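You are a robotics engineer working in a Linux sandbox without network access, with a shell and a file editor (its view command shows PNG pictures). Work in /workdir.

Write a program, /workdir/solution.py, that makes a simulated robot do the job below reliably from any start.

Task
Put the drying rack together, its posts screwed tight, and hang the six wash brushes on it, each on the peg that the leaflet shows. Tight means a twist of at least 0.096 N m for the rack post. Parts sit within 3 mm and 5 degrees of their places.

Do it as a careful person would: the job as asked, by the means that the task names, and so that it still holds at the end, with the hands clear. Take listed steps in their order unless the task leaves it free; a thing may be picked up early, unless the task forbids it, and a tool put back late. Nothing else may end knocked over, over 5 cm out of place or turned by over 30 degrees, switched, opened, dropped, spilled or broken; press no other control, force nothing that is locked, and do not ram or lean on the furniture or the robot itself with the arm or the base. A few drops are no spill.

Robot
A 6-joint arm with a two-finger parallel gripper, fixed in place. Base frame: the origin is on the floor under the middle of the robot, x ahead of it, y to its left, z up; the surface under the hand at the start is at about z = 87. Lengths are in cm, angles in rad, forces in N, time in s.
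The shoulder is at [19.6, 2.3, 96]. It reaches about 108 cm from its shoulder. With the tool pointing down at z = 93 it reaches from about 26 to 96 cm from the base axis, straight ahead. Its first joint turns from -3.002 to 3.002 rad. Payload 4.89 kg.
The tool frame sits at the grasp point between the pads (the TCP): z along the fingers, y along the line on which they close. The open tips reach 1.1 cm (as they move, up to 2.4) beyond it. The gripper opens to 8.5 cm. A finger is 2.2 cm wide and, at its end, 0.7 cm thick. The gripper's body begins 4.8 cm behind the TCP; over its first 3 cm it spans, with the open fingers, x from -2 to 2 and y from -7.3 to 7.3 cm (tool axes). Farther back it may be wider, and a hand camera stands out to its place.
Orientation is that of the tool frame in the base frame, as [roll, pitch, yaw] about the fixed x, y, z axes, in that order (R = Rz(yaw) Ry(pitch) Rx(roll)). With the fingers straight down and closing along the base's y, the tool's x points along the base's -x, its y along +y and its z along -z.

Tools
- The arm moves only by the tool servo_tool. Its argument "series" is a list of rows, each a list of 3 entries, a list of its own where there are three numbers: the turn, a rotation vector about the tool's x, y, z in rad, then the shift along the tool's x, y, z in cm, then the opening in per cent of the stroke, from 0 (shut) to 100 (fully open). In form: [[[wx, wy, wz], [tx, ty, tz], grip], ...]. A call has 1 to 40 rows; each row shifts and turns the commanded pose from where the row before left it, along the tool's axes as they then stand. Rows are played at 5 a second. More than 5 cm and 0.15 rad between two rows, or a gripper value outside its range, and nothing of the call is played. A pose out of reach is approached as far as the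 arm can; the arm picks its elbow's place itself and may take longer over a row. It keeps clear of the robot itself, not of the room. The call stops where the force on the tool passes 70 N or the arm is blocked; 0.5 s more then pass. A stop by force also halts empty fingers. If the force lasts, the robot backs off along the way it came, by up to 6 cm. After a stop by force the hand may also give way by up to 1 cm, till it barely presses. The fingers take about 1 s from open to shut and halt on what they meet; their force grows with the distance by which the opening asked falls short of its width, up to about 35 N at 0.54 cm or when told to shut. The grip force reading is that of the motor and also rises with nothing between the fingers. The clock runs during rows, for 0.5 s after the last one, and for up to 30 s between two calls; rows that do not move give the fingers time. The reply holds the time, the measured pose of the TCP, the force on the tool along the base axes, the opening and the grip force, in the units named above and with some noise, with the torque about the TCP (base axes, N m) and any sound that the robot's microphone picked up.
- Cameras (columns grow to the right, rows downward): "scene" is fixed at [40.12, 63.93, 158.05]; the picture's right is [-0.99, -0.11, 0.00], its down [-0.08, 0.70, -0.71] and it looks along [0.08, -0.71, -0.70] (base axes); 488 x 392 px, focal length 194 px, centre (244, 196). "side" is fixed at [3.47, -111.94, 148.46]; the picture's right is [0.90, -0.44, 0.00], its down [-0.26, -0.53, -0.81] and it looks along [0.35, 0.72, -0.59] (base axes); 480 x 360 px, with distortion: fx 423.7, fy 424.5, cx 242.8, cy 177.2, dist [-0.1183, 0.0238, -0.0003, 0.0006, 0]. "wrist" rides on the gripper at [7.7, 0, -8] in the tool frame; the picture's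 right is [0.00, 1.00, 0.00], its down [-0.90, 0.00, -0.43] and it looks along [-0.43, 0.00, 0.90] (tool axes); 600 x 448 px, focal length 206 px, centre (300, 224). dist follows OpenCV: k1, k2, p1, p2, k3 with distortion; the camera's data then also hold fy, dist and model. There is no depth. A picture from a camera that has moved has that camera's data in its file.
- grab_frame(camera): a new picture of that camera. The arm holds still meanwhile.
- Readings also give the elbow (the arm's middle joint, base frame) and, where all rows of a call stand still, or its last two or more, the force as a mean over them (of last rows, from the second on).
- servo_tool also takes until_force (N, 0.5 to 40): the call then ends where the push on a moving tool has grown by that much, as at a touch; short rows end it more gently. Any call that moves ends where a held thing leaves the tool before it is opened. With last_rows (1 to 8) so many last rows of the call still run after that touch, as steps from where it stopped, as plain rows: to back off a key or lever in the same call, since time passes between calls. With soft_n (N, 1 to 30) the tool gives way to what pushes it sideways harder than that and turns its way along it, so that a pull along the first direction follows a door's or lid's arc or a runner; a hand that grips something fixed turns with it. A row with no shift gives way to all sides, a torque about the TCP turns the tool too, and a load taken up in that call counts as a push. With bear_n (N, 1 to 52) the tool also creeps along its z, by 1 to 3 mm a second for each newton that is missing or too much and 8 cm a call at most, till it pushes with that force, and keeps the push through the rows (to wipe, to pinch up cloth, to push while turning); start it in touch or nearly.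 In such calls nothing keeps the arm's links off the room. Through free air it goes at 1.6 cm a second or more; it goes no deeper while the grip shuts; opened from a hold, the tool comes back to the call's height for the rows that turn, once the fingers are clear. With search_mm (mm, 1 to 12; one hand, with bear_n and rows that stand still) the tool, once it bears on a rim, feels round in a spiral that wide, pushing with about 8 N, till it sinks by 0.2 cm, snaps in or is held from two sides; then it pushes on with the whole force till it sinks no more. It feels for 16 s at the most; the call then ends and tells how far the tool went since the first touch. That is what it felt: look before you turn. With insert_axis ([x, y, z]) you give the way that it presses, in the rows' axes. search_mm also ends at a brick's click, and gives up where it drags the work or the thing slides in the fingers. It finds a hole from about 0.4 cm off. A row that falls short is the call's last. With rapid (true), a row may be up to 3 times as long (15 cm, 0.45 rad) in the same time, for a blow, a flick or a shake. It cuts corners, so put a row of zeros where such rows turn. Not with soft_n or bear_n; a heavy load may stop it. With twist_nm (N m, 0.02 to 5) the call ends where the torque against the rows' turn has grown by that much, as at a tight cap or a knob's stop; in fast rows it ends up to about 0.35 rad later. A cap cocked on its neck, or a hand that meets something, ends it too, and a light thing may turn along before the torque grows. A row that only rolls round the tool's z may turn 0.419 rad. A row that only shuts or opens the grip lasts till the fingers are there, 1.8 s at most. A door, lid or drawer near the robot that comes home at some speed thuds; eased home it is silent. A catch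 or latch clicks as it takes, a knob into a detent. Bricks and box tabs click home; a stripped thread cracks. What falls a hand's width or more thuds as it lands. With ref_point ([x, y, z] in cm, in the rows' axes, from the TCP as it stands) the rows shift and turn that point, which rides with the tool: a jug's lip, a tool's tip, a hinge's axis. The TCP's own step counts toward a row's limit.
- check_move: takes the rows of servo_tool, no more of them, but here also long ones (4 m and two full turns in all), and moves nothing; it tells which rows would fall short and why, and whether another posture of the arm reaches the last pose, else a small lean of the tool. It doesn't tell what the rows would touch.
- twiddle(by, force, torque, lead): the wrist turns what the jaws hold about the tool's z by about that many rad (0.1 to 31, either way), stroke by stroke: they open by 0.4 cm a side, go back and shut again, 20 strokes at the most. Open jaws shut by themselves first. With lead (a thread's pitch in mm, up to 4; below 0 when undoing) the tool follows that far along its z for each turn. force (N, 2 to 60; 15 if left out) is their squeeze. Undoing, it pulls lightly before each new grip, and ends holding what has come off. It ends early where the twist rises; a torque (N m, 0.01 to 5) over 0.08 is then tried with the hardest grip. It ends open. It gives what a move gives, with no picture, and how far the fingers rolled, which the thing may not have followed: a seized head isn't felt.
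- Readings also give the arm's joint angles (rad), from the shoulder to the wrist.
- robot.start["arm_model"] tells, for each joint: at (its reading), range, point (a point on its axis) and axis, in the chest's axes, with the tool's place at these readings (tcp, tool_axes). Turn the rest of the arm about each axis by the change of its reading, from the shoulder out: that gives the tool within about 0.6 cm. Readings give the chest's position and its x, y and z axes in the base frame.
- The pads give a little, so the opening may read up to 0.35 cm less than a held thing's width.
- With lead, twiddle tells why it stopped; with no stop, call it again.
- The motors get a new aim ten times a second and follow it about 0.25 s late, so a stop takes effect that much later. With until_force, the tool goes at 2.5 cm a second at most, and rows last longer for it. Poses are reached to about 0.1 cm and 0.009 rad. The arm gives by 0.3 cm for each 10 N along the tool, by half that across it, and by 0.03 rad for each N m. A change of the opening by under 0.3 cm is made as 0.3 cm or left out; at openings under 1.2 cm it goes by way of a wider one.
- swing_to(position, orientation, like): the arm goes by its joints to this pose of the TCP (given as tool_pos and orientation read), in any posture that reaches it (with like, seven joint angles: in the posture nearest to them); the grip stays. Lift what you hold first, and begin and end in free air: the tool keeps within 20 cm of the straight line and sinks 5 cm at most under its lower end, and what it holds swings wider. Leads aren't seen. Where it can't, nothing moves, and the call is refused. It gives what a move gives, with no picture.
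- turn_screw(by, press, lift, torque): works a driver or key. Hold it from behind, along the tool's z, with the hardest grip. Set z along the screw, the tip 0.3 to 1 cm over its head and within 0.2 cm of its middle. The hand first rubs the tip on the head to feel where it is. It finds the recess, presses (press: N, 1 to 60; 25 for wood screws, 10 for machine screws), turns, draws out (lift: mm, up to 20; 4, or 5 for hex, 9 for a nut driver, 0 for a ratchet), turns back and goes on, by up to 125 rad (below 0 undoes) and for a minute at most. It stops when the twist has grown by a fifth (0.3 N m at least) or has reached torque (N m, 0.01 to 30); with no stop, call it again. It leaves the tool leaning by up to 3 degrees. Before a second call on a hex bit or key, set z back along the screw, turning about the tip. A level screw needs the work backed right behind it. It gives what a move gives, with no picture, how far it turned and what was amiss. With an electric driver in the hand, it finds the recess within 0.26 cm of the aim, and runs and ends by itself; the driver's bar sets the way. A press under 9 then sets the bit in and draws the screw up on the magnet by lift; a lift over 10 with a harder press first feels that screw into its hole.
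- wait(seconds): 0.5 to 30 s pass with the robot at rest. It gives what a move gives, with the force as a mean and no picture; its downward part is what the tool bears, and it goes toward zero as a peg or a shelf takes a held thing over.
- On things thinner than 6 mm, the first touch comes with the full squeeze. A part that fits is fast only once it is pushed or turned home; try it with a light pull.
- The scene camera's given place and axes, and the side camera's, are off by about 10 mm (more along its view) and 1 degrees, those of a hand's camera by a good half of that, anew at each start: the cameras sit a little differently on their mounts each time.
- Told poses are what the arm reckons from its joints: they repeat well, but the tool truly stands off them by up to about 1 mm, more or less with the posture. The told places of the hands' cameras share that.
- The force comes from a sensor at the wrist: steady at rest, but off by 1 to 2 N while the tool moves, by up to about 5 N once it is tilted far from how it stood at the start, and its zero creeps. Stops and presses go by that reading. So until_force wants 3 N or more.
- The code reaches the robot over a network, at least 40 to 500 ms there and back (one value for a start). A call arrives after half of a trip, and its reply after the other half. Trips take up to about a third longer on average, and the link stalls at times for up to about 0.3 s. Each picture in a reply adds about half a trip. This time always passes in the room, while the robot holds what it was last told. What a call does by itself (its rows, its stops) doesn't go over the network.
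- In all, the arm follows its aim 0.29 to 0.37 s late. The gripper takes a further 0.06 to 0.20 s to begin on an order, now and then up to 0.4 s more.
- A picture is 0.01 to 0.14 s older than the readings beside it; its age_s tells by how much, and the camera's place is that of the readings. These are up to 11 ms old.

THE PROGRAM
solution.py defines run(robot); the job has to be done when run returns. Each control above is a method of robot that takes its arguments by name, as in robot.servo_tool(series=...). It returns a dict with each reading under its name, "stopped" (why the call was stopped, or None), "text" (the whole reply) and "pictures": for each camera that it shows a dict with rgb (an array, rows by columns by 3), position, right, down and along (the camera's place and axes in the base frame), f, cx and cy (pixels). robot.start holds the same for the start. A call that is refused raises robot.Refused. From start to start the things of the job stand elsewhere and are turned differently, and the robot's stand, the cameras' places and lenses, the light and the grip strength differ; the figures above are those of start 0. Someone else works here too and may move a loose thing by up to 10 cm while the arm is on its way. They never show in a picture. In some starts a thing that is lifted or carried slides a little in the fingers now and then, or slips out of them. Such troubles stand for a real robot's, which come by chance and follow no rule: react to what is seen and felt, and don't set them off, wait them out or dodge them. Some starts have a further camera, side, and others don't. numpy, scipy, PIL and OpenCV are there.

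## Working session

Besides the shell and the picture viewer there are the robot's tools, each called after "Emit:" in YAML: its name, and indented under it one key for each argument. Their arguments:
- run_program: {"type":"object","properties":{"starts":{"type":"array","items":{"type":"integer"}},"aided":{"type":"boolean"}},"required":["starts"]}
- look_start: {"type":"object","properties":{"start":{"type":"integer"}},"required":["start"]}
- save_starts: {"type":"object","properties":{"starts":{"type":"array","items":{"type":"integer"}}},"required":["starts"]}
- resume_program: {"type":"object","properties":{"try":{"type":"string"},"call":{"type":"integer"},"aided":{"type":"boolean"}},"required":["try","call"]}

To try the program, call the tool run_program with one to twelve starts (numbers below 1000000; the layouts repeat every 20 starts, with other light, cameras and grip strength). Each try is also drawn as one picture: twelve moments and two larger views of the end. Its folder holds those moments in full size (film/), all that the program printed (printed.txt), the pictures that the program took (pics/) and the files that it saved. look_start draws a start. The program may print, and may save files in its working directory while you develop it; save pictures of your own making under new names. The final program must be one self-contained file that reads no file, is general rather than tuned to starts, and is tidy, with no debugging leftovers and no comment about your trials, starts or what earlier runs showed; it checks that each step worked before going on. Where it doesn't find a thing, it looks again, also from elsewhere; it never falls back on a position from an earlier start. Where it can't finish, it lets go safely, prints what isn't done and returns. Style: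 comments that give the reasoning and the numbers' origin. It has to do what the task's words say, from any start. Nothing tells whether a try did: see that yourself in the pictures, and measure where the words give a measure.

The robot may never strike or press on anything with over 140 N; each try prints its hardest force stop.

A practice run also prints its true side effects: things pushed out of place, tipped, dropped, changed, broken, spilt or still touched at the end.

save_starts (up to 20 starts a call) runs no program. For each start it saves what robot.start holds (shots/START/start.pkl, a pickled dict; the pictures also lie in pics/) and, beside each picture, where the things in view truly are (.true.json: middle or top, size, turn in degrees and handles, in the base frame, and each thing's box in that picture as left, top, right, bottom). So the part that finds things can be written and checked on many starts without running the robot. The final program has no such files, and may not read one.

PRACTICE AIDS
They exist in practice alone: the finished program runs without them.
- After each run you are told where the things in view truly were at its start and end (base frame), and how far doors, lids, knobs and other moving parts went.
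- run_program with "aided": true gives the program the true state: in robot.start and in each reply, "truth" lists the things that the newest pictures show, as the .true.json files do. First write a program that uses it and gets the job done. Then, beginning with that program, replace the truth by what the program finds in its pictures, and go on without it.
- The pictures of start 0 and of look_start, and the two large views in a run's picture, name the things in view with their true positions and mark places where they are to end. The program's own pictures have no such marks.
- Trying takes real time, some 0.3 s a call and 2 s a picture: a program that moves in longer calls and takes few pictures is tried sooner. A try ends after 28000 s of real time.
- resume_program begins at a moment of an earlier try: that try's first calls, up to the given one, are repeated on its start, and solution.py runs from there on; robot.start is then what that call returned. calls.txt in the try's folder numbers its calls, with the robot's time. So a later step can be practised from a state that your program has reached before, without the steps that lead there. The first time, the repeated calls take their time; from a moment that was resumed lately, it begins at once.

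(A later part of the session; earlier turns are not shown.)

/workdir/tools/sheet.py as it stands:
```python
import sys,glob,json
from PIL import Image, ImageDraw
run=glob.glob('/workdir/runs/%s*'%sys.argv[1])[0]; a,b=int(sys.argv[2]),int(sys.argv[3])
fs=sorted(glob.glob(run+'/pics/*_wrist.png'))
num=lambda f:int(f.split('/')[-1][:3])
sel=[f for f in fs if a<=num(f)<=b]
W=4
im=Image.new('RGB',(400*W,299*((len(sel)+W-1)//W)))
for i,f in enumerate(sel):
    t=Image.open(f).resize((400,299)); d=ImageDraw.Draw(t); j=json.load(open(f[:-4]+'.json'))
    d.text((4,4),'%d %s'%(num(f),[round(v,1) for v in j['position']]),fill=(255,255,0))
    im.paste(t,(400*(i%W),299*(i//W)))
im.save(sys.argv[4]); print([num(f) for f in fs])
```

Emit:
run_program:
  starts: [452,453,454,455,456,457,458,459,460,461,462,463]

```text
start 452: the program ran to its end; ended at 765 s after 274 calls; force stops 0; side effects: none; picture: runs/069_start452/film.png
truly, at the start (base frame, cm): drying rack base middle [38.0, -68.4, 88.6], turned -137.0 degrees; drip dish middle [36.2, -53.5, 87.8], turned 28.0 degrees; drip dish middle [24.1, -65.8, 87.8], turned -129.0 degrees; peg rail middle [24.3, -48.7, 87.8], turned 56.0 degrees; red wash brush middle [46.8, -35.9, 88.5], turned -127.0 degrees; yellow wash brush middle [54.4, -26.2, 88.5], turned -127.0 degrees; green wash brush middle [42.2, -42.7, 88.5], turned -127.0 degrees; blue wash brush middle [52.2, -29.7, 88.5], turned -127.0 degrees; white wash brush middle [45.0, -39.7, 88.5], turned -127.0 degrees; black wash brush middle [50.1, -33.3, 88.5], turned -127.0 degrees; rack post middle [56.7, -46.0, 97.6], turned -109.0 degrees; rack post middle [54.6, -52.0, 97.6], turned -109.0 degrees; brush rest middle [49.0, -35.0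, 87.6], turned -127.0 degrees; post holder middle [55.6, -49.0, 88.1], turned -109.0 degrees; lid middle [69.3, -53.7, 103.7], turned 135.0 degrees; dropper middle [15.6, -76.4, 87.7], turned 155.0 degrees
truly, at the end (base frame, cm): drying rack base middle [38.0, -68.4, 88.6], turned -137.0 degrees; drip dish middle [41.1, -63.2, 89.1], turned 43.0 degrees; drip dish middle [32.6, -71.1, 89.1], turned -137.0 degrees; peg rail middle [38.6, -69.1, 106.6], turned -137.0 degrees; red wash brush middle [44.7, -61.7, 99.6], turned -137.0 degrees; yellow wash brush middle [42.0, -64.3, 99.8], turned -137.0 degrees; green wash brush middle [39.2, -66.9, 100.0], turned -137.0 degrees; blue wash brush middle [36.3, -69.5, 100.2], turned -137.0 degrees; white wash brush middle [33.7, -72.1, 100.4], turned -137.0 degrees; black wash brush middle [30.7, -74.7, 100.6], turned -136.0 degrees; rack post middle [45.3, -65.1, 98.4], turned 32.0 degrees; rack post middle [34.1, -75.4, 98.4], turned 26.0 degrees; drying rack leaflet middle [50.0, -80.4, 100.3], turned -135.0 degrees; post holder middle [55.6, -49.0, 88.1], turned -109.0 degrees; lid middle [69.3, -53.7, 103.7], turned 135.0 degrees; dropper middle [15.6, -76.4, 87.7], turned 155.0 degrees
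truly, parts that move: art cupboard drawer slides from 0 (shut) to 445 (open) mm: 0 at the start, 0 to 0 on the way, 0 at the end
right post: the post stopped 1.2 cm over its seat
rail: the rail is not where it was
The rack is built, and the brushes hang on it.

start 453: the program ran to its end; ended at 712 s after 253 calls; force stops 0; side effects: none; picture: runs/069_start453/film.png
truly, at the start (base frame, cm): drying rack base middle [47.8, -51.3, 88.6], turned -91.0 degrees; drip dish middle [37.1, -49.8, 87.8], turned -111.0 degrees; drip dish middle [37.9, -64.9, 87.8], turned -86.0 degrees; peg rail middle [26.9, -55.7, 87.8], turned 81.0 degrees; red wash brush middle [33.8, -27.1, 88.5], turned -91.0 degrees; yellow wash brush middle [34.3, -14.8, 88.5], turned -91.0 degrees; green wash brush middle [34.0, -35.3, 88.5], turned -91.0 degrees; blue wash brush middle [34.6, -19.0, 88.5], turned -91.0 degrees; white wash brush middle [34.5, -31.3, 88.5], turned -91.0 degrees; black wash brush middle [34.9, -23.1, 88.5], turned -91.0 degrees; rack post middle [48.8, -25.0, 97.6], turned -86.0 degrees; rack post middle [49.3, -31.4, 97.6], turned -86.0 degrees; brush rest middle [35.0, -25.1, 87.6], turned -91.0 degrees; dropper middle [40.0, -78.0, 87.7], turned -160.0 degrees; post holder middle [49.0, -28.2, 88.1], turned -86.0 degrees; art cupboard drawer middle [42.7, -50.0, 73.9], slid to 0.0 (shut 0.0, open 44.5)
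truly, at the end (base frame, cm): drying rack base middle [47.8, -51.3, 88.6], turned -91.0 degrees; drip dish middle [46.2, -45.5, 89.1], turned -91.0 degrees; drip dish middle [45.9, -57.1, 89.1], turned -91.0 degrees; peg rail middle [48.6, -51.3, 106.6], turned -91.0 degrees; red wash brush middle [47.5, -41.8, 99.6], turned -91.0 degrees; yellow wash brush middle [47.5, -45.6, 99.8], turned -91.0 degrees; green wash brush middle [47.5, -49.4, 100.0], turned -91.0 degrees; blue wash brush middle [47.2, -53.2, 100.2], turned -91.0 degrees; white wash brush middle [47.3, -57.0, 100.4], turned -91.0 degrees; black wash brush middle [47.0, -60.7, 100.6], turned -91.0 degrees; rack post middle [50.4, -43.8, 98.4], turned 102.0 degrees; rack post middle [50.1, -59.0, 98.4], turned 93.0 degrees; drying rack leaflet middle [65.2, -57.0, 100.3], turned -90.0 degrees; lid middle [62.0, -24.0, 103.7], turned -180.0 degrees; post holder middle [49.0, -28.2, 88.1], turned -86.0 degrees; brush rest middle [35.0, -25.1, 87.6], turned -91.0 degrees
truly, parts that move: art cupboard drawer slides from 0 (shut) to 445 (open) mm: 0 at the start, 0 to 0 on the way, 0 at the end
The rack is built, and the brushes hang on it.

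start 454: the program ran to its end; ended at 761 s after 280 calls; force stops 0; side effects: none; picture: runs/069_start454/film.png
truly, at the start (base frame, cm): drying rack base middle [47.6, -65.2, 88.6], turned -85.0 degrees; drip dish middle [35.9, -55.6, 87.8], turned -91.0 degrees; drip dish middle [37.2, -68.4, 87.8], turned -90.0 degrees; peg rail middle [28.0, -63.4, 87.8], turned -91.0 degrees; red wash brush middle [31.5, -35.2, 88.5], turned -100.0 degrees; yellow wash brush middle [33.9, -23.2, 88.5], turned -100.0 degrees; green wash brush middle [30.4, -43.4, 88.5], turned -100.0 degrees; blue wash brush middle [33.5, -27.3, 88.5], turned -100.0 degrees; white wash brush middle [31.5, -39.4, 88.5], turned -100.0 degrees; black wash brush middle [33.2, -31.4, 88.5], turned -100.0 degrees; rack post middle [45.0, -37.0, 97.6], turned -90.0 degrees; rack post middle [45.1, -43.4, 97.6], turned -90.0 degrees; lid middle [62.0, -29.0, 103.7], turned -180.0 degrees; glass storage jar middle [62.0, -29.0, 95.2], turned -180.0 degrees; post holder middle [45.0, -40.2, 88.1], turned -90.0 degrees; brush rest middle [33.0, -33.4, 87.6], turned -100.0 degrees
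truly, at the end (base frame, cm): drying rack base middle [46.1, -63.6, 88.6], turned -86.0 degrees; drip dish middle [44.0, -57.9, 89.1], turned -86.0 degrees; drip dish middle [44.8, -69.4, 89.1], turned -86.0 degrees; peg rail middle [47.0, -63.5, 106.6], turned -86.0 degrees; red wash brush middle [45.1, -54.1, 99.6], turned -86.0 degrees; yellow wash brush middle [45.3, -57.9, 99.8], turned -86.0 degrees; green wash brush middle [45.6, -61.7, 100.0], turned -86.0 degrees; blue wash brush middle [46.0, -65.4, 100.2], turned -85.0 degrees; white wash brush middle [46.3, -69.2, 100.4], turned -87.0 degrees; black wash brush middle [46.5, -73.0, 100.6], turned -85.0 degrees; rack post middle [48.0, -55.8, 98.4], turned 100.0 degrees; rack post middle [49.1, -71.0, 98.4], turned 103.0 degrees; drying rack leaflet middle [67.1, -61.6, 100.3], turned -90.0 degrees; post holder middle [45.0, -40.2, 88.1], turned -90.0 degrees; dropper middle [40.0, -83.0, 87.7], turned -160.0 degrees; brush rest middle [33.0, -33.4, 87.6], turned -100.0 degrees
truly, parts that move: art cupboard drawer slides from 0 (shut) to 445 (open) mm: 0 at the start, 0 to 0 on the way, 0 at the end
white brush: it slipped out of the fingers
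The rack is built, and the brushes hang on it.

start 455: the program ran to its end; ended at 778 s after 274 calls; force stops 0; side effects: none; picture: runs/069_start455/film.png
truly, at the start (base frame, cm): drying rack base middle [43.4, -63.8, 88.6], turned -77.0 degrees; drip dish middle [29.1, -56.2, 87.8], turned -92.0 degrees; drip dish middle [31.8, -69.3, 87.8], turned -86.0 degrees; peg rail middle [21.6, -60.4, 87.8], turned -92.0 degrees; red wash brush middle [24.7, -32.9, 88.5], turned -90.0 degrees; yellow wash brush middle [24.9, -20.6, 88.5], turned -90.0 degrees; green wash brush middle [25.1, -41.1, 88.5], turned -90.0 degrees; blue wash brush middle [25.3, -24.7, 88.5], turned -90.0 degrees; white wash brush middle [25.5, -37.0, 88.5], turned -90.0 degrees; black wash brush middle [25.7, -28.8, 88.5], turned -90.0 degrees; rack post middle [42.6, -36.9, 97.6], turned -61.0 degrees; rack post middle [45.7, -42.6, 97.6], turned -61.0 degrees; brush rest middle [25.9, -30.8, 87.6], turned -90.0 degrees; post holder middle [44.1, -39.7, 88.1], turned -61.0 degrees
truly, at the end (base frame, cm): drying rack base middle [43.4, -63.8, 88.6], turned -77.0 degrees; drip dish middle [40.5, -58.5, 89.1], turned -78.0 degrees; drip dish middle [43.0, -69.8, 89.1], turned -77.0 degrees; peg rail middle [44.3, -63.6, 106.6], turned -77.0 degrees; red wash brush middle [41.1, -54.6, 99.6], turned -78.0 degrees; yellow wash brush middle [41.7, -58.3, 99.8], turned -77.0 degrees; green wash brush middle [42.7, -61.9, 100.0], turned -78.0 degrees; blue wash brush middle [43.3, -65.8, 100.2], turned -78.0 degrees; white wash brush middle [44.3, -69.5, 100.4], turned -78.0 degrees; black wash brush middle [44.9, -73.2, 100.6], turned -78.0 degrees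; rack post middle [44.2, -55.8, 98.4], turned 140.0 degrees; rack post middle [47.5, -70.7, 98.4], turned 137.0 degrees; drying rack leaflet middle [62.2, -61.5, 100.3], turned -90.0 degrees; dropper middle [35.0, -83.0, 87.7], turned -160.0 degrees; post holder middle [44.1, -39.7, 88.1], turned -61.0 degrees; lid middle [57.0, -29.0, 103.7], turned 180.0 degrees
truly, parts that move: art cupboard drawer slides from 0 (shut) to 445 (open) mm: 0 at the start, 0 to 0 on the way, 0 at the end
The rack is built, and the brushes hang on it.

start 456: the program ran to its end; ended at 930 s after 336 calls; force stops 0; side effects: none; picture: runs/069_start456/film.png
truly, at the start (base frame, cm): drying rack base middle [58.7, -69.8, 88.6], turned 98.0 degrees; drip dish middle [47.4, -56.9, 87.8], turned -102.0 degrees; drip dish middle [47.6, -73.2, 87.8], turned -80.0 degrees; peg rail middle [37.7, -69.2, 87.8], turned -81.0 degrees; red wash brush middle [41.1, -38.8, 88.5], turned -94.0 degrees; yellow wash brush middle [42.1, -26.5, 88.5], turned -94.0 degrees; green wash brush middle [41.0, -47.0, 88.5], turned -94.0 degrees; blue wash brush middle [42.2, -30.7, 88.5], turned -94.0 degrees; white wash brush middle [41.6, -42.9, 88.5], turned -94.0 degrees; black wash brush middle [42.4, -34.8, 88.5], turned -94.0 degrees; rack post middle [56.2, -41.7, 97.6], turned -95.0 degrees; rack post middle [55.6, -48.1, 97.6], turned -95.0 degrees; lid middle [72.0, -34.0, 103.7], turned -180.0 degrees; glass storage jar middle [72.0, -34.0, 95.2], turned -180.0 degrees; brush rest middle [42.4, -36.8, 87.6], turned -94.0 degrees; post holder middle [55.9, -44.9, 88.1], turned -95.0 degrees
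truly, at the end (base frame, cm): drying rack base middle [47.7, -63.5, 88.6], turned -83.0 degrees; drip dish middle [45.2, -58.0, 89.1], turned -83.0 degrees; drip dish middle [46.7, -69.4, 89.1], turned -83.0 degrees; peg rail middle [48.6, -63.3, 106.6], turned -83.0 degrees; red wash brush middle [46.0, -54.0, 99.6], turned -82.0 degrees; yellow wash brush middle [46.4, -57.8, 99.8], turned -82.0 degrees; green wash brush middle [47.2, -61.6, 100.0], turned -82.0 degrees; blue wash brush middle [47.6, -65.4, 100.2], turned -83.0 degrees; white wash brush middle [48.2, -69.2, 100.4], turned -83.0 degrees; black wash brush middle [48.4, -72.8, 100.6], turned -83.0 degrees; rack post middle [49.2, -55.6, 98.4], turned 98.0 degrees; rack post middle [51.1, -70.7, 98.4], turned 92.0 degrees; post holder middle [55.9, -44.9, 88.1], turned -95.0 degrees; brush rest middle [42.4, -36.8, 87.6], turned -94.0 degrees; dropper middle [50.0, -88.0, 87.7], turned -160.0 degrees; drying rack leaflet middle [77.0, -66.9, 100.3], turned -90.0 degrees
truly, parts that move: art cupboard drawer slides from 0 (shut) to 445 (open) mm: 0 at the start, 0 to 0 on the way, 0 at the end
turn the base: there is no room to lay the base down
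turn the base: there is no room to lay the base down
turn the base: there is no room to lay the base down
rail: the rail is not where it was
The rack is built, and the brushes hang on it.

start 457: the program ran to its end; ended at 805 s after 252 calls; force stops 0; side effects: none; picture: runs/069_start457/film.png
truly, at the start (base frame, cm): drying rack base middle [27.0, -67.8, 88.6], turned -144.0 degrees; drip dish middle [27.0, -51.7, 87.8], turned -129.0 degrees; drip dish middle [14.3, -63.9, 87.8], turned -136.0 degrees; peg rail middle [15.1, -50.1, 87.8], turned -140.0 degrees; red wash brush middle [38.8, -36.7, 88.5], turned -133.0 degrees; yellow wash brush middle [47.3, -27.8, 88.5], turned -133.0 degrees; green wash brush middle [33.5, -43.0, 88.5], turned -133.0 degrees; blue wash brush middle [44.8, -31.0, 88.5], turned -133.0 degrees; white wash brush middle [36.6, -40.2, 88.5], turned -133.0 degrees; black wash brush middle [42.3, -34.3, 88.5], turned -133.0 degrees; rack post middle [47.9, -46.6, 97.6], turned -122.0 degrees; rack post middle [44.5, -52.0, 97.6], turned -122.0 degrees; post holder middle [46.2, -49.3, 88.1], turned -122.0 degrees; brush rest middle [41.1, -36.0, 87.6], turned -133.0 degrees; lid middle [62.2, -53.7, 103.7], turned 135.0 degrees; glass storage jar middle [62.2, -53.7, 95.2], turned 135.0 degrees
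truly, at the end (base frame, cm): drying rack base middle [27.0, -67.8, 88.6], turned -144.0 degrees; drip dish middle [30.8, -63.0, 89.1], turned -144.0 degrees; drip dish middle [21.3, -69.9, 89.1], turned -144.0 degrees; peg rail middle [27.5, -68.6, 106.6], turned -144.0 degrees; red wash brush middle [34.5, -62.0, 99.6], turned -143.0 degrees; yellow wash brush middle [31.5, -64.3, 99.8], turned -144.0 degrees; green wash brush middle [28.4, -66.5, 100.0], turned -144.0 degrees; blue wash brush middle [25.3, -68.8, 100.2], turned -144.0 degrees; white wash brush middle [22.2, -71.1, 100.4], turned -144.0 degrees; black wash brush middle [19.1, -73.3, 100.6], turned -144.0 degrees; rack post middle [34.7, -65.4, 98.4], turned 11.0 degrees; rack post middle [22.3, -74.3, 98.4], turned 8.0 degrees; drying rack leaflet middle [43.7, -78.4, 100.3], turned -134.0 degrees; post holder middle [46.2, -49.3, 88.1], turned -122.0 degrees; dropper middle [8.5, -76.4, 87.7], turned 155.0 degrees; lid middle [62.2, -53.7, 103.7], turned 135.0 degrees
truly, parts that move: art cupboard drawer slides from 0 (shut) to 445 (open) mm: 0 at the start, 0 to 0 on the way, 0 at the end
The rack is built, and the brushes hang on it.

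start 458: the program ran to its end; ended at 708 s after 253 calls; force stops 0; side effects: none; picture: runs/069_start458/film.png
truly, at the start (base frame, cm): drying rack base middle [48.5, -58.5, 88.6], turned -87.0 degrees; drip dish middle [39.3, -50.5, 87.8], turned -91.0 degrees; drip dish middle [37.5, -63.7, 87.8], turned -90.0 degrees; peg rail middle [27.1, -54.9, 87.8], turned -76.0 degrees; red wash brush middle [35.4, -30.1, 88.5], turned -92.0 degrees; yellow wash brush middle [36.0, -17.8, 88.5], turned -92.0 degrees; green wash brush middle [35.5, -38.3, 88.5], turned -92.0 degrees; blue wash brush middle [36.2, -21.9, 88.5], turned -92.0 degrees; white wash brush middle [36.0, -34.2, 88.5], turned -92.0 degrees; black wash brush middle [36.5, -26.0, 88.5], turned -92.0 degrees; rack post middle [50.6, -28.2, 97.6], turned -106.0 degrees; rack post middle [48.9, -34.3, 97.6], turned -106.0 degrees; brush rest middle [36.6, -28.1, 87.6], turned -92.0 degrees
truly, at the end (base frame, cm): drying rack base middle [48.5, -58.4, 88.6], turned -87.0 degrees; drip dish middle [46.4, -52.7, 89.1], turned -87.0 degrees; drip dish middle [47.1, -64.3, 89.1], turned -87.0 degrees; peg rail middle [49.4, -58.4, 106.6], turned -87.0 degrees; red wash brush middle [47.5, -49.0, 99.6], turned -88.0 degrees; yellow wash brush middle [47.9, -52.7, 99.8], turned -87.0 degrees; green wash brush middle [48.1, -56.6, 100.0], turned -87.0 degrees; blue wash brush middle [48.1, -60.4, 100.2], turned -87.0 degrees; white wash brush middle [48.5, -64.1, 100.4], turned -87.0 degrees; black wash brush middle [48.6, -68.0, 100.6], turned -87.0 degrees; rack post middle [50.5, -50.7, 98.4], turned 83.0 degrees; rack post middle [51.4, -65.9, 98.4], turned 80.0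 degrees; drying rack leaflet middle [65.8, -57.1, 100.3], turned -90.0 degrees; dropper middle [40.0, -78.0, 87.7], turned -160.0 degrees; post holder middle [49.7, -31.2, 88.1], turned -106.0 degrees; brush rest middle [36.6, -28.1, 87.6], turned -92.0 degrees
truly, parts that move: art cupboard drawer slides from 0 (shut) to 445 (open) mm: 0 at the start, 0 to 0 on the way, 0 at the end
The rack is built, and the brushes hang on it.

start 459: the program ran to its end; ended at 963 s after 369 calls; force stops 0; side effects: none; picture: runs/069_start459/film.png
truly, at the start (base frame, cm): drying rack base middle [50.1, -58.6, 88.6], turned 91.0 degrees; drip dish middle [37.6, -54.5, 87.8], turned -62.0 degrees; drip dish middle [36.0, -68.5, 87.8], turned -63.0 degrees; peg rail middle [26.5, -64.5, 87.8], turned -92.0 degrees; red wash brush middle [33.2, -36.8, 88.5], turned -84.0 degrees; yellow wash brush middle [32.1, -24.5, 88.5], turned -84.0 degrees; green wash brush middle [34.5, -44.9, 88.5], turned -84.0 degrees; blue wash brush middle [32.9, -28.5, 88.5], turned -84.0 degrees; white wash brush middle [34.5, -40.7, 88.5], turned -84.0 degrees; black wash brush middle [33.8, -32.6, 88.5], turned -84.0 degrees; rack post middle [48.3, -29.8, 97.6], turned -99.0 degrees; rack post middle [47.3, -36.1, 97.6], turned -99.0 degrees; lid middle [62.0, -29.0, 103.7], turned 180.0 degrees; glass storage jar middle [62.0, -29.0, 95.2], turned 180.0 degrees; post holder middle [47.8, -32.9, 88.1], turned -99.0 degrees; brush rest middle [34.2, -34.6, 87.6], turned -84.0 degrees
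truly, at the end (base frame, cm): drying rack base middle [49.6, -58.6, 88.6], turned -89.0 degrees; drip dish middle [47.9, -52.8, 89.1], turned -89.0 degrees; drip dish middle [48.0, -64.4, 89.1], turned -89.0 degrees; peg rail middle [26.5, -64.5, 87.8], turned -92.0 degrees; red wash brush middle [33.2, -36.8, 88.5], turned -84.0 degrees; yellow wash brush middle [32.1, -24.5, 88.5], turned -84.0 degrees; green wash brush middle [34.5, -44.9, 88.5], turned -84.0 degrees; blue wash brush middle [32.9, -28.5, 88.5], turned -84.0 degrees; white wash brush middle [34.5, -40.7, 88.5], turned -84.0 degrees; black wash brush middle [33.8, -32.6, 88.5], turned -84.0 degrees; rack post middle [56.2, -58.6, 88.0], turned 180.0 degrees; rack post middle [52.2, -66.1, 98.4], turned 95.0 degrees; drying rack leaflet middle [67.3, -61.5, 100.3], turned -90.0 degrees; lid middle [62.0, -29.0, 103.7], turned 180.0 degrees; brush rest middle [34.2, -34.6, 87.6], turned -84.0 degrees; post holder middle [47.8, -32.9, 88.1], turned -99.0 degrees
truly, parts that move: art cupboard drawer slides from 0 (shut) to 445 (open) mm: 0 at the start, 0 to 0 on the way, 0 at the end
turn the base: it slipped out of the fingers
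left post: it slipped out of the fingers
left post: the post stopped 1.9 cm over its seat
left post: the post stands on its stud, and has to be taken from above
left post: the post is nowhere to be seen
left post: the post is nowhere to be seen
left post: the post is nowhere to be seen
Not in place: post, rail, red brush, yellow brush, green brush, blue brush, white brush, black brush.

start 460: the program ran to its end; ended at 780 s after 296 calls; force stops 0; side effects: none; picture: runs/069_start460/film.png
truly, at the start (base frame, cm): drying rack base middle [46.4, -61.9, 88.6], turned -89.0 degrees; drip dish middle [36.7, -56.6, 87.8], turned -89.0 degrees; drip dish middle [36.4, -69.5, 87.8], turned -88.0 degrees; peg rail middle [27.7, -60.9, 87.8], turned -86.0 degrees; red wash brush middle [30.3, -35.8, 88.5], turned -87.0 degrees; yellow wash brush middle [29.9, -23.5, 88.5], turned -87.0 degrees; green wash brush middle [31.1, -44.0, 88.5], turned -87.0 degrees; blue wash brush middle [30.5, -27.6, 88.5], turned -87.0 degrees; white wash brush middle [31.3, -39.8, 88.5], turned -87.0 degrees; black wash brush middle [31.1, -31.6, 88.5], turned -87.0 degrees; rack post middle [47.8, -29.8, 97.6], turned -86.0 degrees; rack post middle [48.2, -36.2, 97.6], turned -86.0 degrees; lid middle [62.0, -29.0, 103.7], turned -180.0 degrees; glass storage jar middle [62.0, -29.0, 95.2], turned -180.0 degrees; post holder middle [48.0, -33.0, 88.1], turned -86.0 degrees; brush rest middle [31.4, -33.7, 87.6], turned -87.0 degrees
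truly, at the end (base frame, cm): drying rack base middle [46.4, -61.9, 88.6], turned -89.0 degrees; drip dish middle [44.6, -56.1, 89.1], turned -89.0 degrees; drip dish middle [44.8, -67.7, 89.1], turned -89.0 degrees; peg rail middle [47.3, -61.9, 106.6], turned -89.0 degrees; red wash brush middle [45.7, -52.4, 99.7], turned -88.0 degrees; yellow wash brush middle [45.8, -56.1, 99.9], turned -88.0 degrees; green wash brush middle [45.9, -60.0, 100.1], turned -89.0 degrees; blue wash brush middle [46.0, -63.8, 100.3], turned -89.0 degrees; white wash brush middle [46.1, -67.6, 100.5], turned -89.0 degrees; black wash brush middle [45.9, -71.4, 100.7], turned -89.0 degrees; rack post middle [48.8, -54.2, 98.4], turned 100.0 degrees; rack post middle [49.1, -69.4, 98.4], turned 102.0 degrees; drying rack leaflet middle [64.0, -57.5, 100.3], turned -90.0 degrees; dropper middle [40.0, -83.0, 87.7], turned -160.0 degrees; brush rest middle [31.4, -33.7, 87.6], turned -87.0 degrees; post holder middle [48.0, -33.0, 88.1], turned -86.0 degrees
truly, parts that move: art cupboard drawer slides from 0 (shut) to 445 (open) mm: 0 at the start, 0 to 0 on the way, 0 at the end
right dish: it slipped out of the fingers
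right dish: it slipped out of the fingers
The rack is built, and the brushes hang on it.

start 461: the program ran to its end; ended at 770 s after 256 calls; force stops 0; side effects: none; picture: runs/069_start461/film.png
truly, at the start (base frame, cm): drying rack base middle [43.5, -54.7, 88.6], turned -89.0 degrees; drip dish middle [32.7, -51.1, 87.8], turned -77.0 degrees; drip dish middle [30.1, -66.0, 87.8], turned -98.0 degrees; peg rail middle [20.8, -55.7, 87.8], turned -94.0 degrees; red wash brush middle [26.5, -31.8, 88.5], turned -94.0 degrees; yellow wash brush middle [27.6, -19.6, 88.5], turned -94.0 degrees; green wash brush middle [26.3, -40.0, 88.5], turned -94.0 degrees; blue wash brush middle [27.7, -23.7, 88.5], turned -94.0 degrees; white wash brush middle [27.0, -36.0, 88.5], turned -94.0 degrees; black wash brush middle [27.8, -27.8, 88.5], turned -94.0 degrees; rack post middle [40.7, -25.4, 97.6], turned -73.0 degrees; rack post middle [42.6, -31.5, 97.6], turned -73.0 degrees; lid middle [57.0, -24.0, 103.7], turned -180.0 degrees; glass storage jar middle [57.0, -24.0, 95.2], turned -180.0 degrees; post holder middle [41.7, -28.4, 88.1], turned -73.0 degrees; brush rest middle [27.8, -29.9, 87.6], turned -94.0 degrees
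truly, at the end (base frame, cm): drying rack base middle [43.5, -54.7, 88.6], turned -89.0 degrees; drip dish middle [41.7, -48.9, 89.1], turned -89.0 degrees; drip dish middle [42.0, -60.5, 89.1], turned -89.0 degrees; peg rail middle [44.4, -54.6, 106.6], turned -89.0 degrees; red wash brush middle [42.9, -45.1, 99.6], turned -89.0 degrees; yellow wash brush middle [43.0, -48.9, 99.8], turned -89.0 degrees; green wash brush middle [43.0, -52.7, 100.0], turned -89.0 degrees; blue wash brush middle [43.2, -56.6, 100.2], turned -89.0 degrees; white wash brush middle [43.3, -60.3, 100.4], turned -89.0 degrees; black wash brush middle [43.3, -64.1, 100.6], turned -89.0 degrees; rack post middle [45.9, -47.0, 98.4], turned 116.0 degrees; rack post middle [46.2, -62.2, 98.4], turned 108.0 degrees; drying rack leaflet middle [60.9, -59.0, 100.3], turned -87.0 degrees; lid middle [57.0, -24.0, 103.7], turned -180.0 degrees; brush rest middle [27.8, -29.9, 87.6], turned -94.0 degrees; post holder middle [41.7, -28.4, 88.1], turned -73.0 degrees
truly, parts that move: art cupboard drawer slides from 0 (shut) to 445 (open) mm: 0 at the start, 0 to 0 on the way, 0 at the end
The rack is built, and the brushes hang on it.

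start 462: the program ran to its end; ended at 817 s after 279 calls; force stops 0; side effects: none; picture: runs/069_start462/film.png
truly, at the start (base frame, cm): drying rack base middle [54.7, -66.8, 88.6], turned -96.0 degrees; drip dish middle [43.3, -60.8, 87.8], turned -103.0 degrees; drip dish middle [44.8, -73.7, 87.8], turned -92.0 degrees; peg rail middle [32.8, -66.8, 87.8], turned -89.0 degrees; red wash brush middle [36.2, -38.0, 88.5], turned -102.0 degrees; yellow wash brush middle [39.0, -26.0, 88.5], turned -102.0 degrees; green wash brush middle [35.0, -46.2, 88.5], turned -102.0 degrees; blue wash brush middle [38.5, -30.1, 88.5], turned -102.0 degrees; white wash brush middle [36.2, -42.2, 88.5], turned -102.0 degrees; black wash brush middle [38.1, -34.2, 88.5], turned -102.0 degrees; rack post middle [55.0, -39.7, 97.6], turned -117.0 degrees; rack post middle [52.2, -45.4, 97.6], turned -117.0 degrees
truly, at the end (base frame, cm): drying rack base middle [47.6, -63.1, 88.6], turned -96.0 degrees; drip dish middle [46.6, -57.2, 89.1], turned -96.0 degrees; drip dish middle [45.3, -68.7, 89.1], turned -96.0 degrees; peg rail middle [48.6, -63.2, 106.6], turned -96.0 degrees; red wash brush middle [48.2, -53.7, 99.6], turned -97.0 degrees; yellow wash brush middle [47.9, -57.4, 99.8], turned -96.0 degrees; green wash brush middle [47.6, -61.3, 100.0], turned -97.0 degrees; blue wash brush middle [47.2, -65.0, 100.2], turned -96.0 degrees; white wash brush middle [46.9, -68.8, 100.4], turned -97.0 degrees; black wash brush middle [46.1, -72.4, 100.7], turned -97.0 degrees; rack post middle [51.0, -55.9, 98.4], turned 63.0 degrees; rack post middle [49.3, -71.0, 98.4], turned 60.0 degrees; post holder middle [53.6, -42.5, 88.1], turned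 -117.0 degrees; brush rest middle [37.8, -36.3, 87.6], turned -102.0 degrees; drying rack leaflet middle [72.3, -66.5, 100.3], turned -90.0 degrees; lid middle [67.0, -34.0, 103.7], turned -180.0 degrees
truly, parts that move: art cupboard drawer slides from 0 (shut) to 445 (open) mm: 0 at the start, 0 to 0 on the way, 0 at the end
right dish: the dish is not where it was
The rack is built, and the brushes hang on it.

start 463: the program ran to its end; ended at 970 s after 301 calls; force stops 0; side effects: none; picture: runs/069_start463/film.png
truly, at the start (base frame, cm): drying rack base middle [47.2, -70.2, 88.6], turned -99.0 degrees; drip dish middle [35.9, -57.8, 87.8], turned -96.0 degrees; drip dish middle [35.7, -74.0, 87.8], turned -83.0 degrees; peg rail middle [27.8, -73.6, 87.8], turned -89.0 degrees; red wash brush middle [32.6, -40.4, 88.5], turned -89.0 degrees; yellow wash brush middle [32.7, -28.1, 88.5], turned -89.0 degrees; green wash brush middle [33.1, -48.6, 88.5], turned -89.0 degrees; blue wash brush middle [33.1, -32.2, 88.5], turned -89.0 degrees; white wash brush middle [33.4, -44.5, 88.5], turned -89.0 degrees; black wash brush middle [33.6, -36.3, 88.5], turned -89.0 degrees; rack post middle [45.3, -34.4, 97.6], turned -86.0 degrees; rack post middle [45.7, -40.7, 97.6], turned -86.0 degrees; brush rest middle [33.8, -38.3, 87.6], turned -89.0 degrees; post holder middle [45.5, -37.5, 88.1], turned -86.0 degrees
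truly, at the end (base frame, cm): drying rack base middle [44.7, -64.7, 88.6], turned -99.0 degrees; drip dish middle [43.9, -58.7, 89.1], turned -99.0 degrees; drip dish middle [42.0, -70.1, 89.1], turned -99.0 degrees; peg rail middle [45.6, -64.8, 106.6], turned -99.0 degrees; red wash brush middle [45.9, -55.3, 99.6], turned -99.0 degrees; yellow wash brush middle [45.3, -59.0, 99.8], turned -99.0 degrees; green wash brush middle [44.8, -62.8, 100.0], turned -99.0 degrees; blue wash brush middle [44.0, -66.5, 100.2], turned -99.0 degrees; white wash brush middle [43.6, -70.2, 100.4], turned -99.0 degrees; black wash brush middle [42.7, -74.1, 100.6], turned -100.0 degrees; rack post middle [48.4, -57.6, 98.4], turned 97.0 degrees; rack post middle [45.9, -72.6, 98.4], turned 92.0 degrees; brush rest middle [33.8, -38.3, 87.6], turned -89.0 degrees; drying rack leaflet middle [66.0, -67.0, 100.3], turned -92.0 degrees; post holder middle [45.5, -37.5, 88.1], turned -86.0 degrees; lid middle [62.0, -34.0, 103.7], turned 180.0 degrees
truly, parts that move: art cupboard drawer slides from 0 (shut) to 445 (open) mm: 0 at the start, 0 to 0 on the way, 0 at the end
draw the base near: the base is not where it was
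yellow brush: it slipped out of the fingers
The rack is built, and the brushes hang on it.
```

```bash
cd /workdir && md5sum solution.py && ls runs/069_start459/pics/*_wrist.png | sed 's/.*\///;s/_.*//' | tr '\n' ' '; echo; grep -n twiddle runs/069_start459/calls.txt; ls runs/069_start456/pics/*_wrist.png | sed 's/.*\///;s/_.*//' | head -50 | tr '\n' ' '
```

```text
d6fd8a3cecc5eee39ccbf4aa174b4b8f  solution.py
000 002 005 007 010 013 016 018 021 023 026 034 036 039 043 053 056 059 061 064 069 072 074 077 079 081 088 092 098 100 102 110 113 118 120 123 128 132 137 140 142 154 156 162 167 169 172 174 176 178 180 182 185 187 189 193 198 200 202 204 217 219 221 236 238 241 243 245 247 249 251 253 256 258 260 262 264 266 268 271 273 275 277 279 281 283 286 288 290 292 294 296 298 301 303 305 307 309 311 313 315 318 320 322 324 326 328 330 332 335 337 339 341 343 345 347 349 352 354 356 358 360 362 364 366 368 370 373 375 377 379 381 383 385 387 389 392 394 396 398 400 402 404 406 408 410 412 
122:122 341.0 s twiddle
123:123 377.9 s twiddle
000 002 005 007 010 013 016 018 021 023 026 034 036 039 043 049 052 054 057 059 062 065 071 073 076 078 081 086 088 091 093 095 097 104 108 113 115 117 123 125 131 133 135 141 144 154 157 163 165 167 
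```

View /workdir/runs/069_start459/film.png

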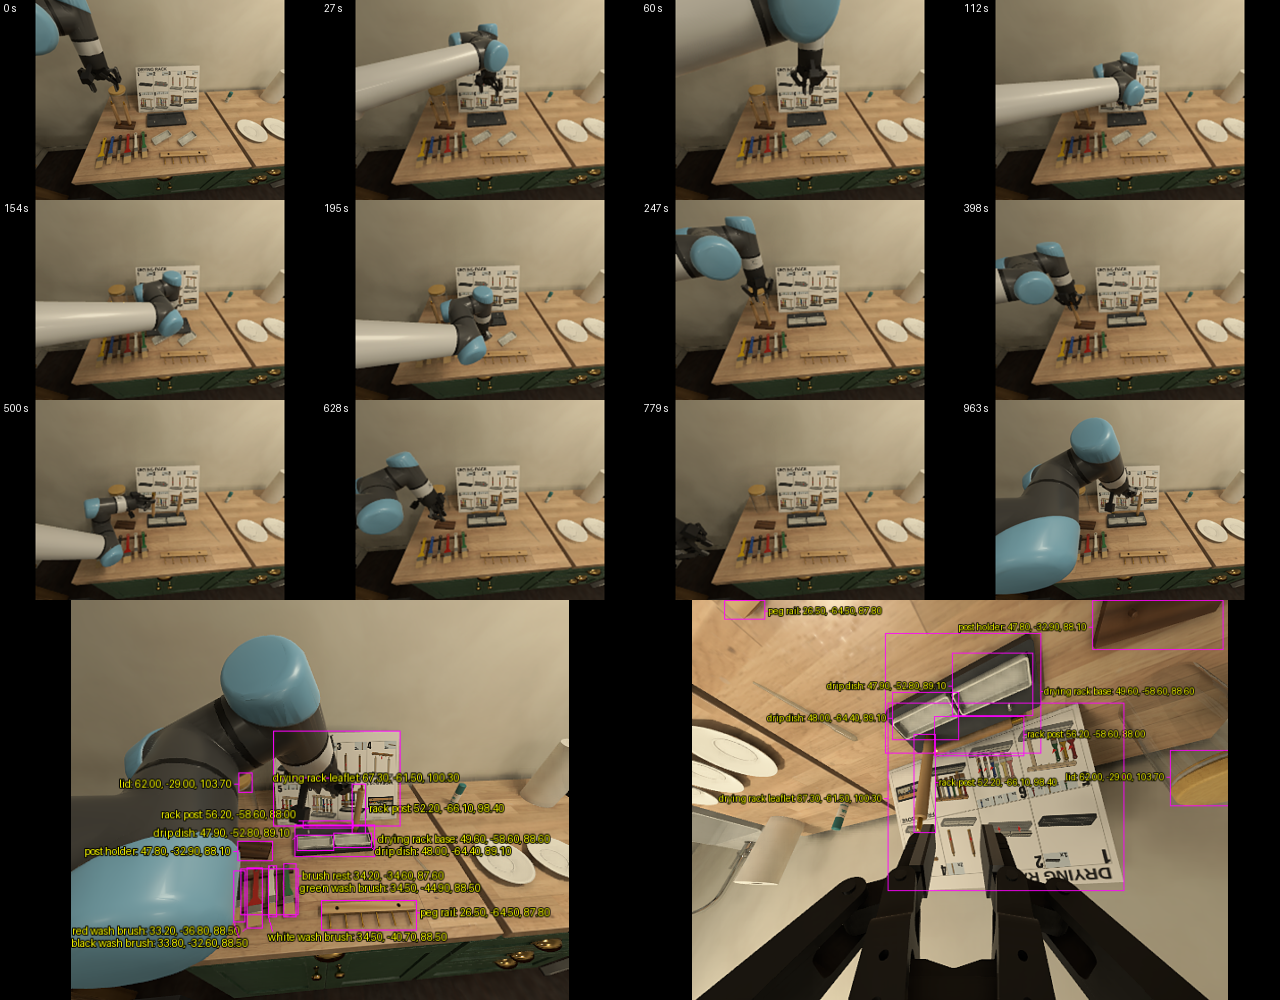

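```bash
cd /workdir && python3 tools/sheet.py 069_start459 156 251 my/s459.png >/dev/null; python3 tools/sheet.py 069_start456 039 104 my/s456.png > /dev/null; sed -n 126,215p runs/069_start459/calls.txt | tr '\n' ';'
```

```text
126 385.2 s servo_tool;127 385.3 s grab_frame;128 391.7 s servo_tool;129 391.8 s grab_frame;130 393.3 s servo_tool;131 396.9 s servo_tool;132 398.5 s servo_tool;133 400.8 s servo_tool;134 400.9 s grab_frame;135 406.6 s servo_tool;136 408.4 s servo_tool;137 410.6 s servo_tool;138 413.4 s servo_tool;139 413.4 s grab_frame;140 417.4 s servo_tool;141 417.5 s grab_frame;142 424.4 s servo_tool;143 424.5 s grab_frame;144 428.4 s servo_tool;145 428.4 s grab_frame;146 432.7 s servo_tool;147 432.7 s grab_frame;148 436.6 s servo_tool;149 436.7 s grab_frame;150 442.0 s servo_tool;151 442.1 s grab_frame;152 445.0 s servo_tool;153 445.0 s grab_frame;154 448.0 s servo_tool;155 448.1 s grab_frame;156 457.2 s servo_tool;157 457.2 s grab_frame;158 461.1 s servo_tool;159 461.2 s grab_frame;160 465.5 s servo_tool;161 471.7 s servo_tool;162 471.8 s grab_frame;163 473.1 s servo_tool;164 475.9 s servo_tool;165 477.4 s servo_tool;166 479.8 s servo_tool;167 479.9 s grab_frame;168 486.5 s servo_tool;169 486.5 s grab_frame;170 488.7 s servo_tool;171 488.8 s grab_frame;172 490.8 s servo_tool;173 490.9 s grab_frame;174 493.2 s servo_tool;175 494.4 s servo_tool;176 496.2 s servo_tool;177 499.7 s servo_tool;178 501.2 s servo_tool;179 504.8 s servo_tool;180 506.2 s servo_tool;181 509.8 s servo_tool;182 511.3 s servo_tool;183 512.5 s servo_tool;184 513.7 s servo_tool;185 513.8 s grab_frame;186 515.9 s servo_tool;187 515.9 s grab_frame;188 518.0 s servo_tool;189 518.1 s grab_frame;190 520.1 s servo_tool;191 521.3 s servo_tool;192 522.4 s servo_tool;193 524.2 s servo_tool;194 527.8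 s servo_tool;195 529.3 s servo_tool;196 532.8 s servo_tool;197 534.3 s servo_tool;198 537.9 s servo_tool;199 540.4 s servo_tool;200 541.9 s servo_tool;201 544.1 s servo_tool;202 547.8 s servo_tool;203 547.8 s grab_frame;204 551.7 s servo_tool;205 551.8 s grab_frame;206 559.4 s servo_tool;207 559.5 s grab_frame;208 563.6 s servo_tool;209 563.7 s grab_frame;210 567.5 s servo_tool;211 567.5 s grab_frame;212 571.5 s servo_tool;213 571.5 s grab_frame;214 576.7 s servo_tool;215 576.8 s grab_frame;
```

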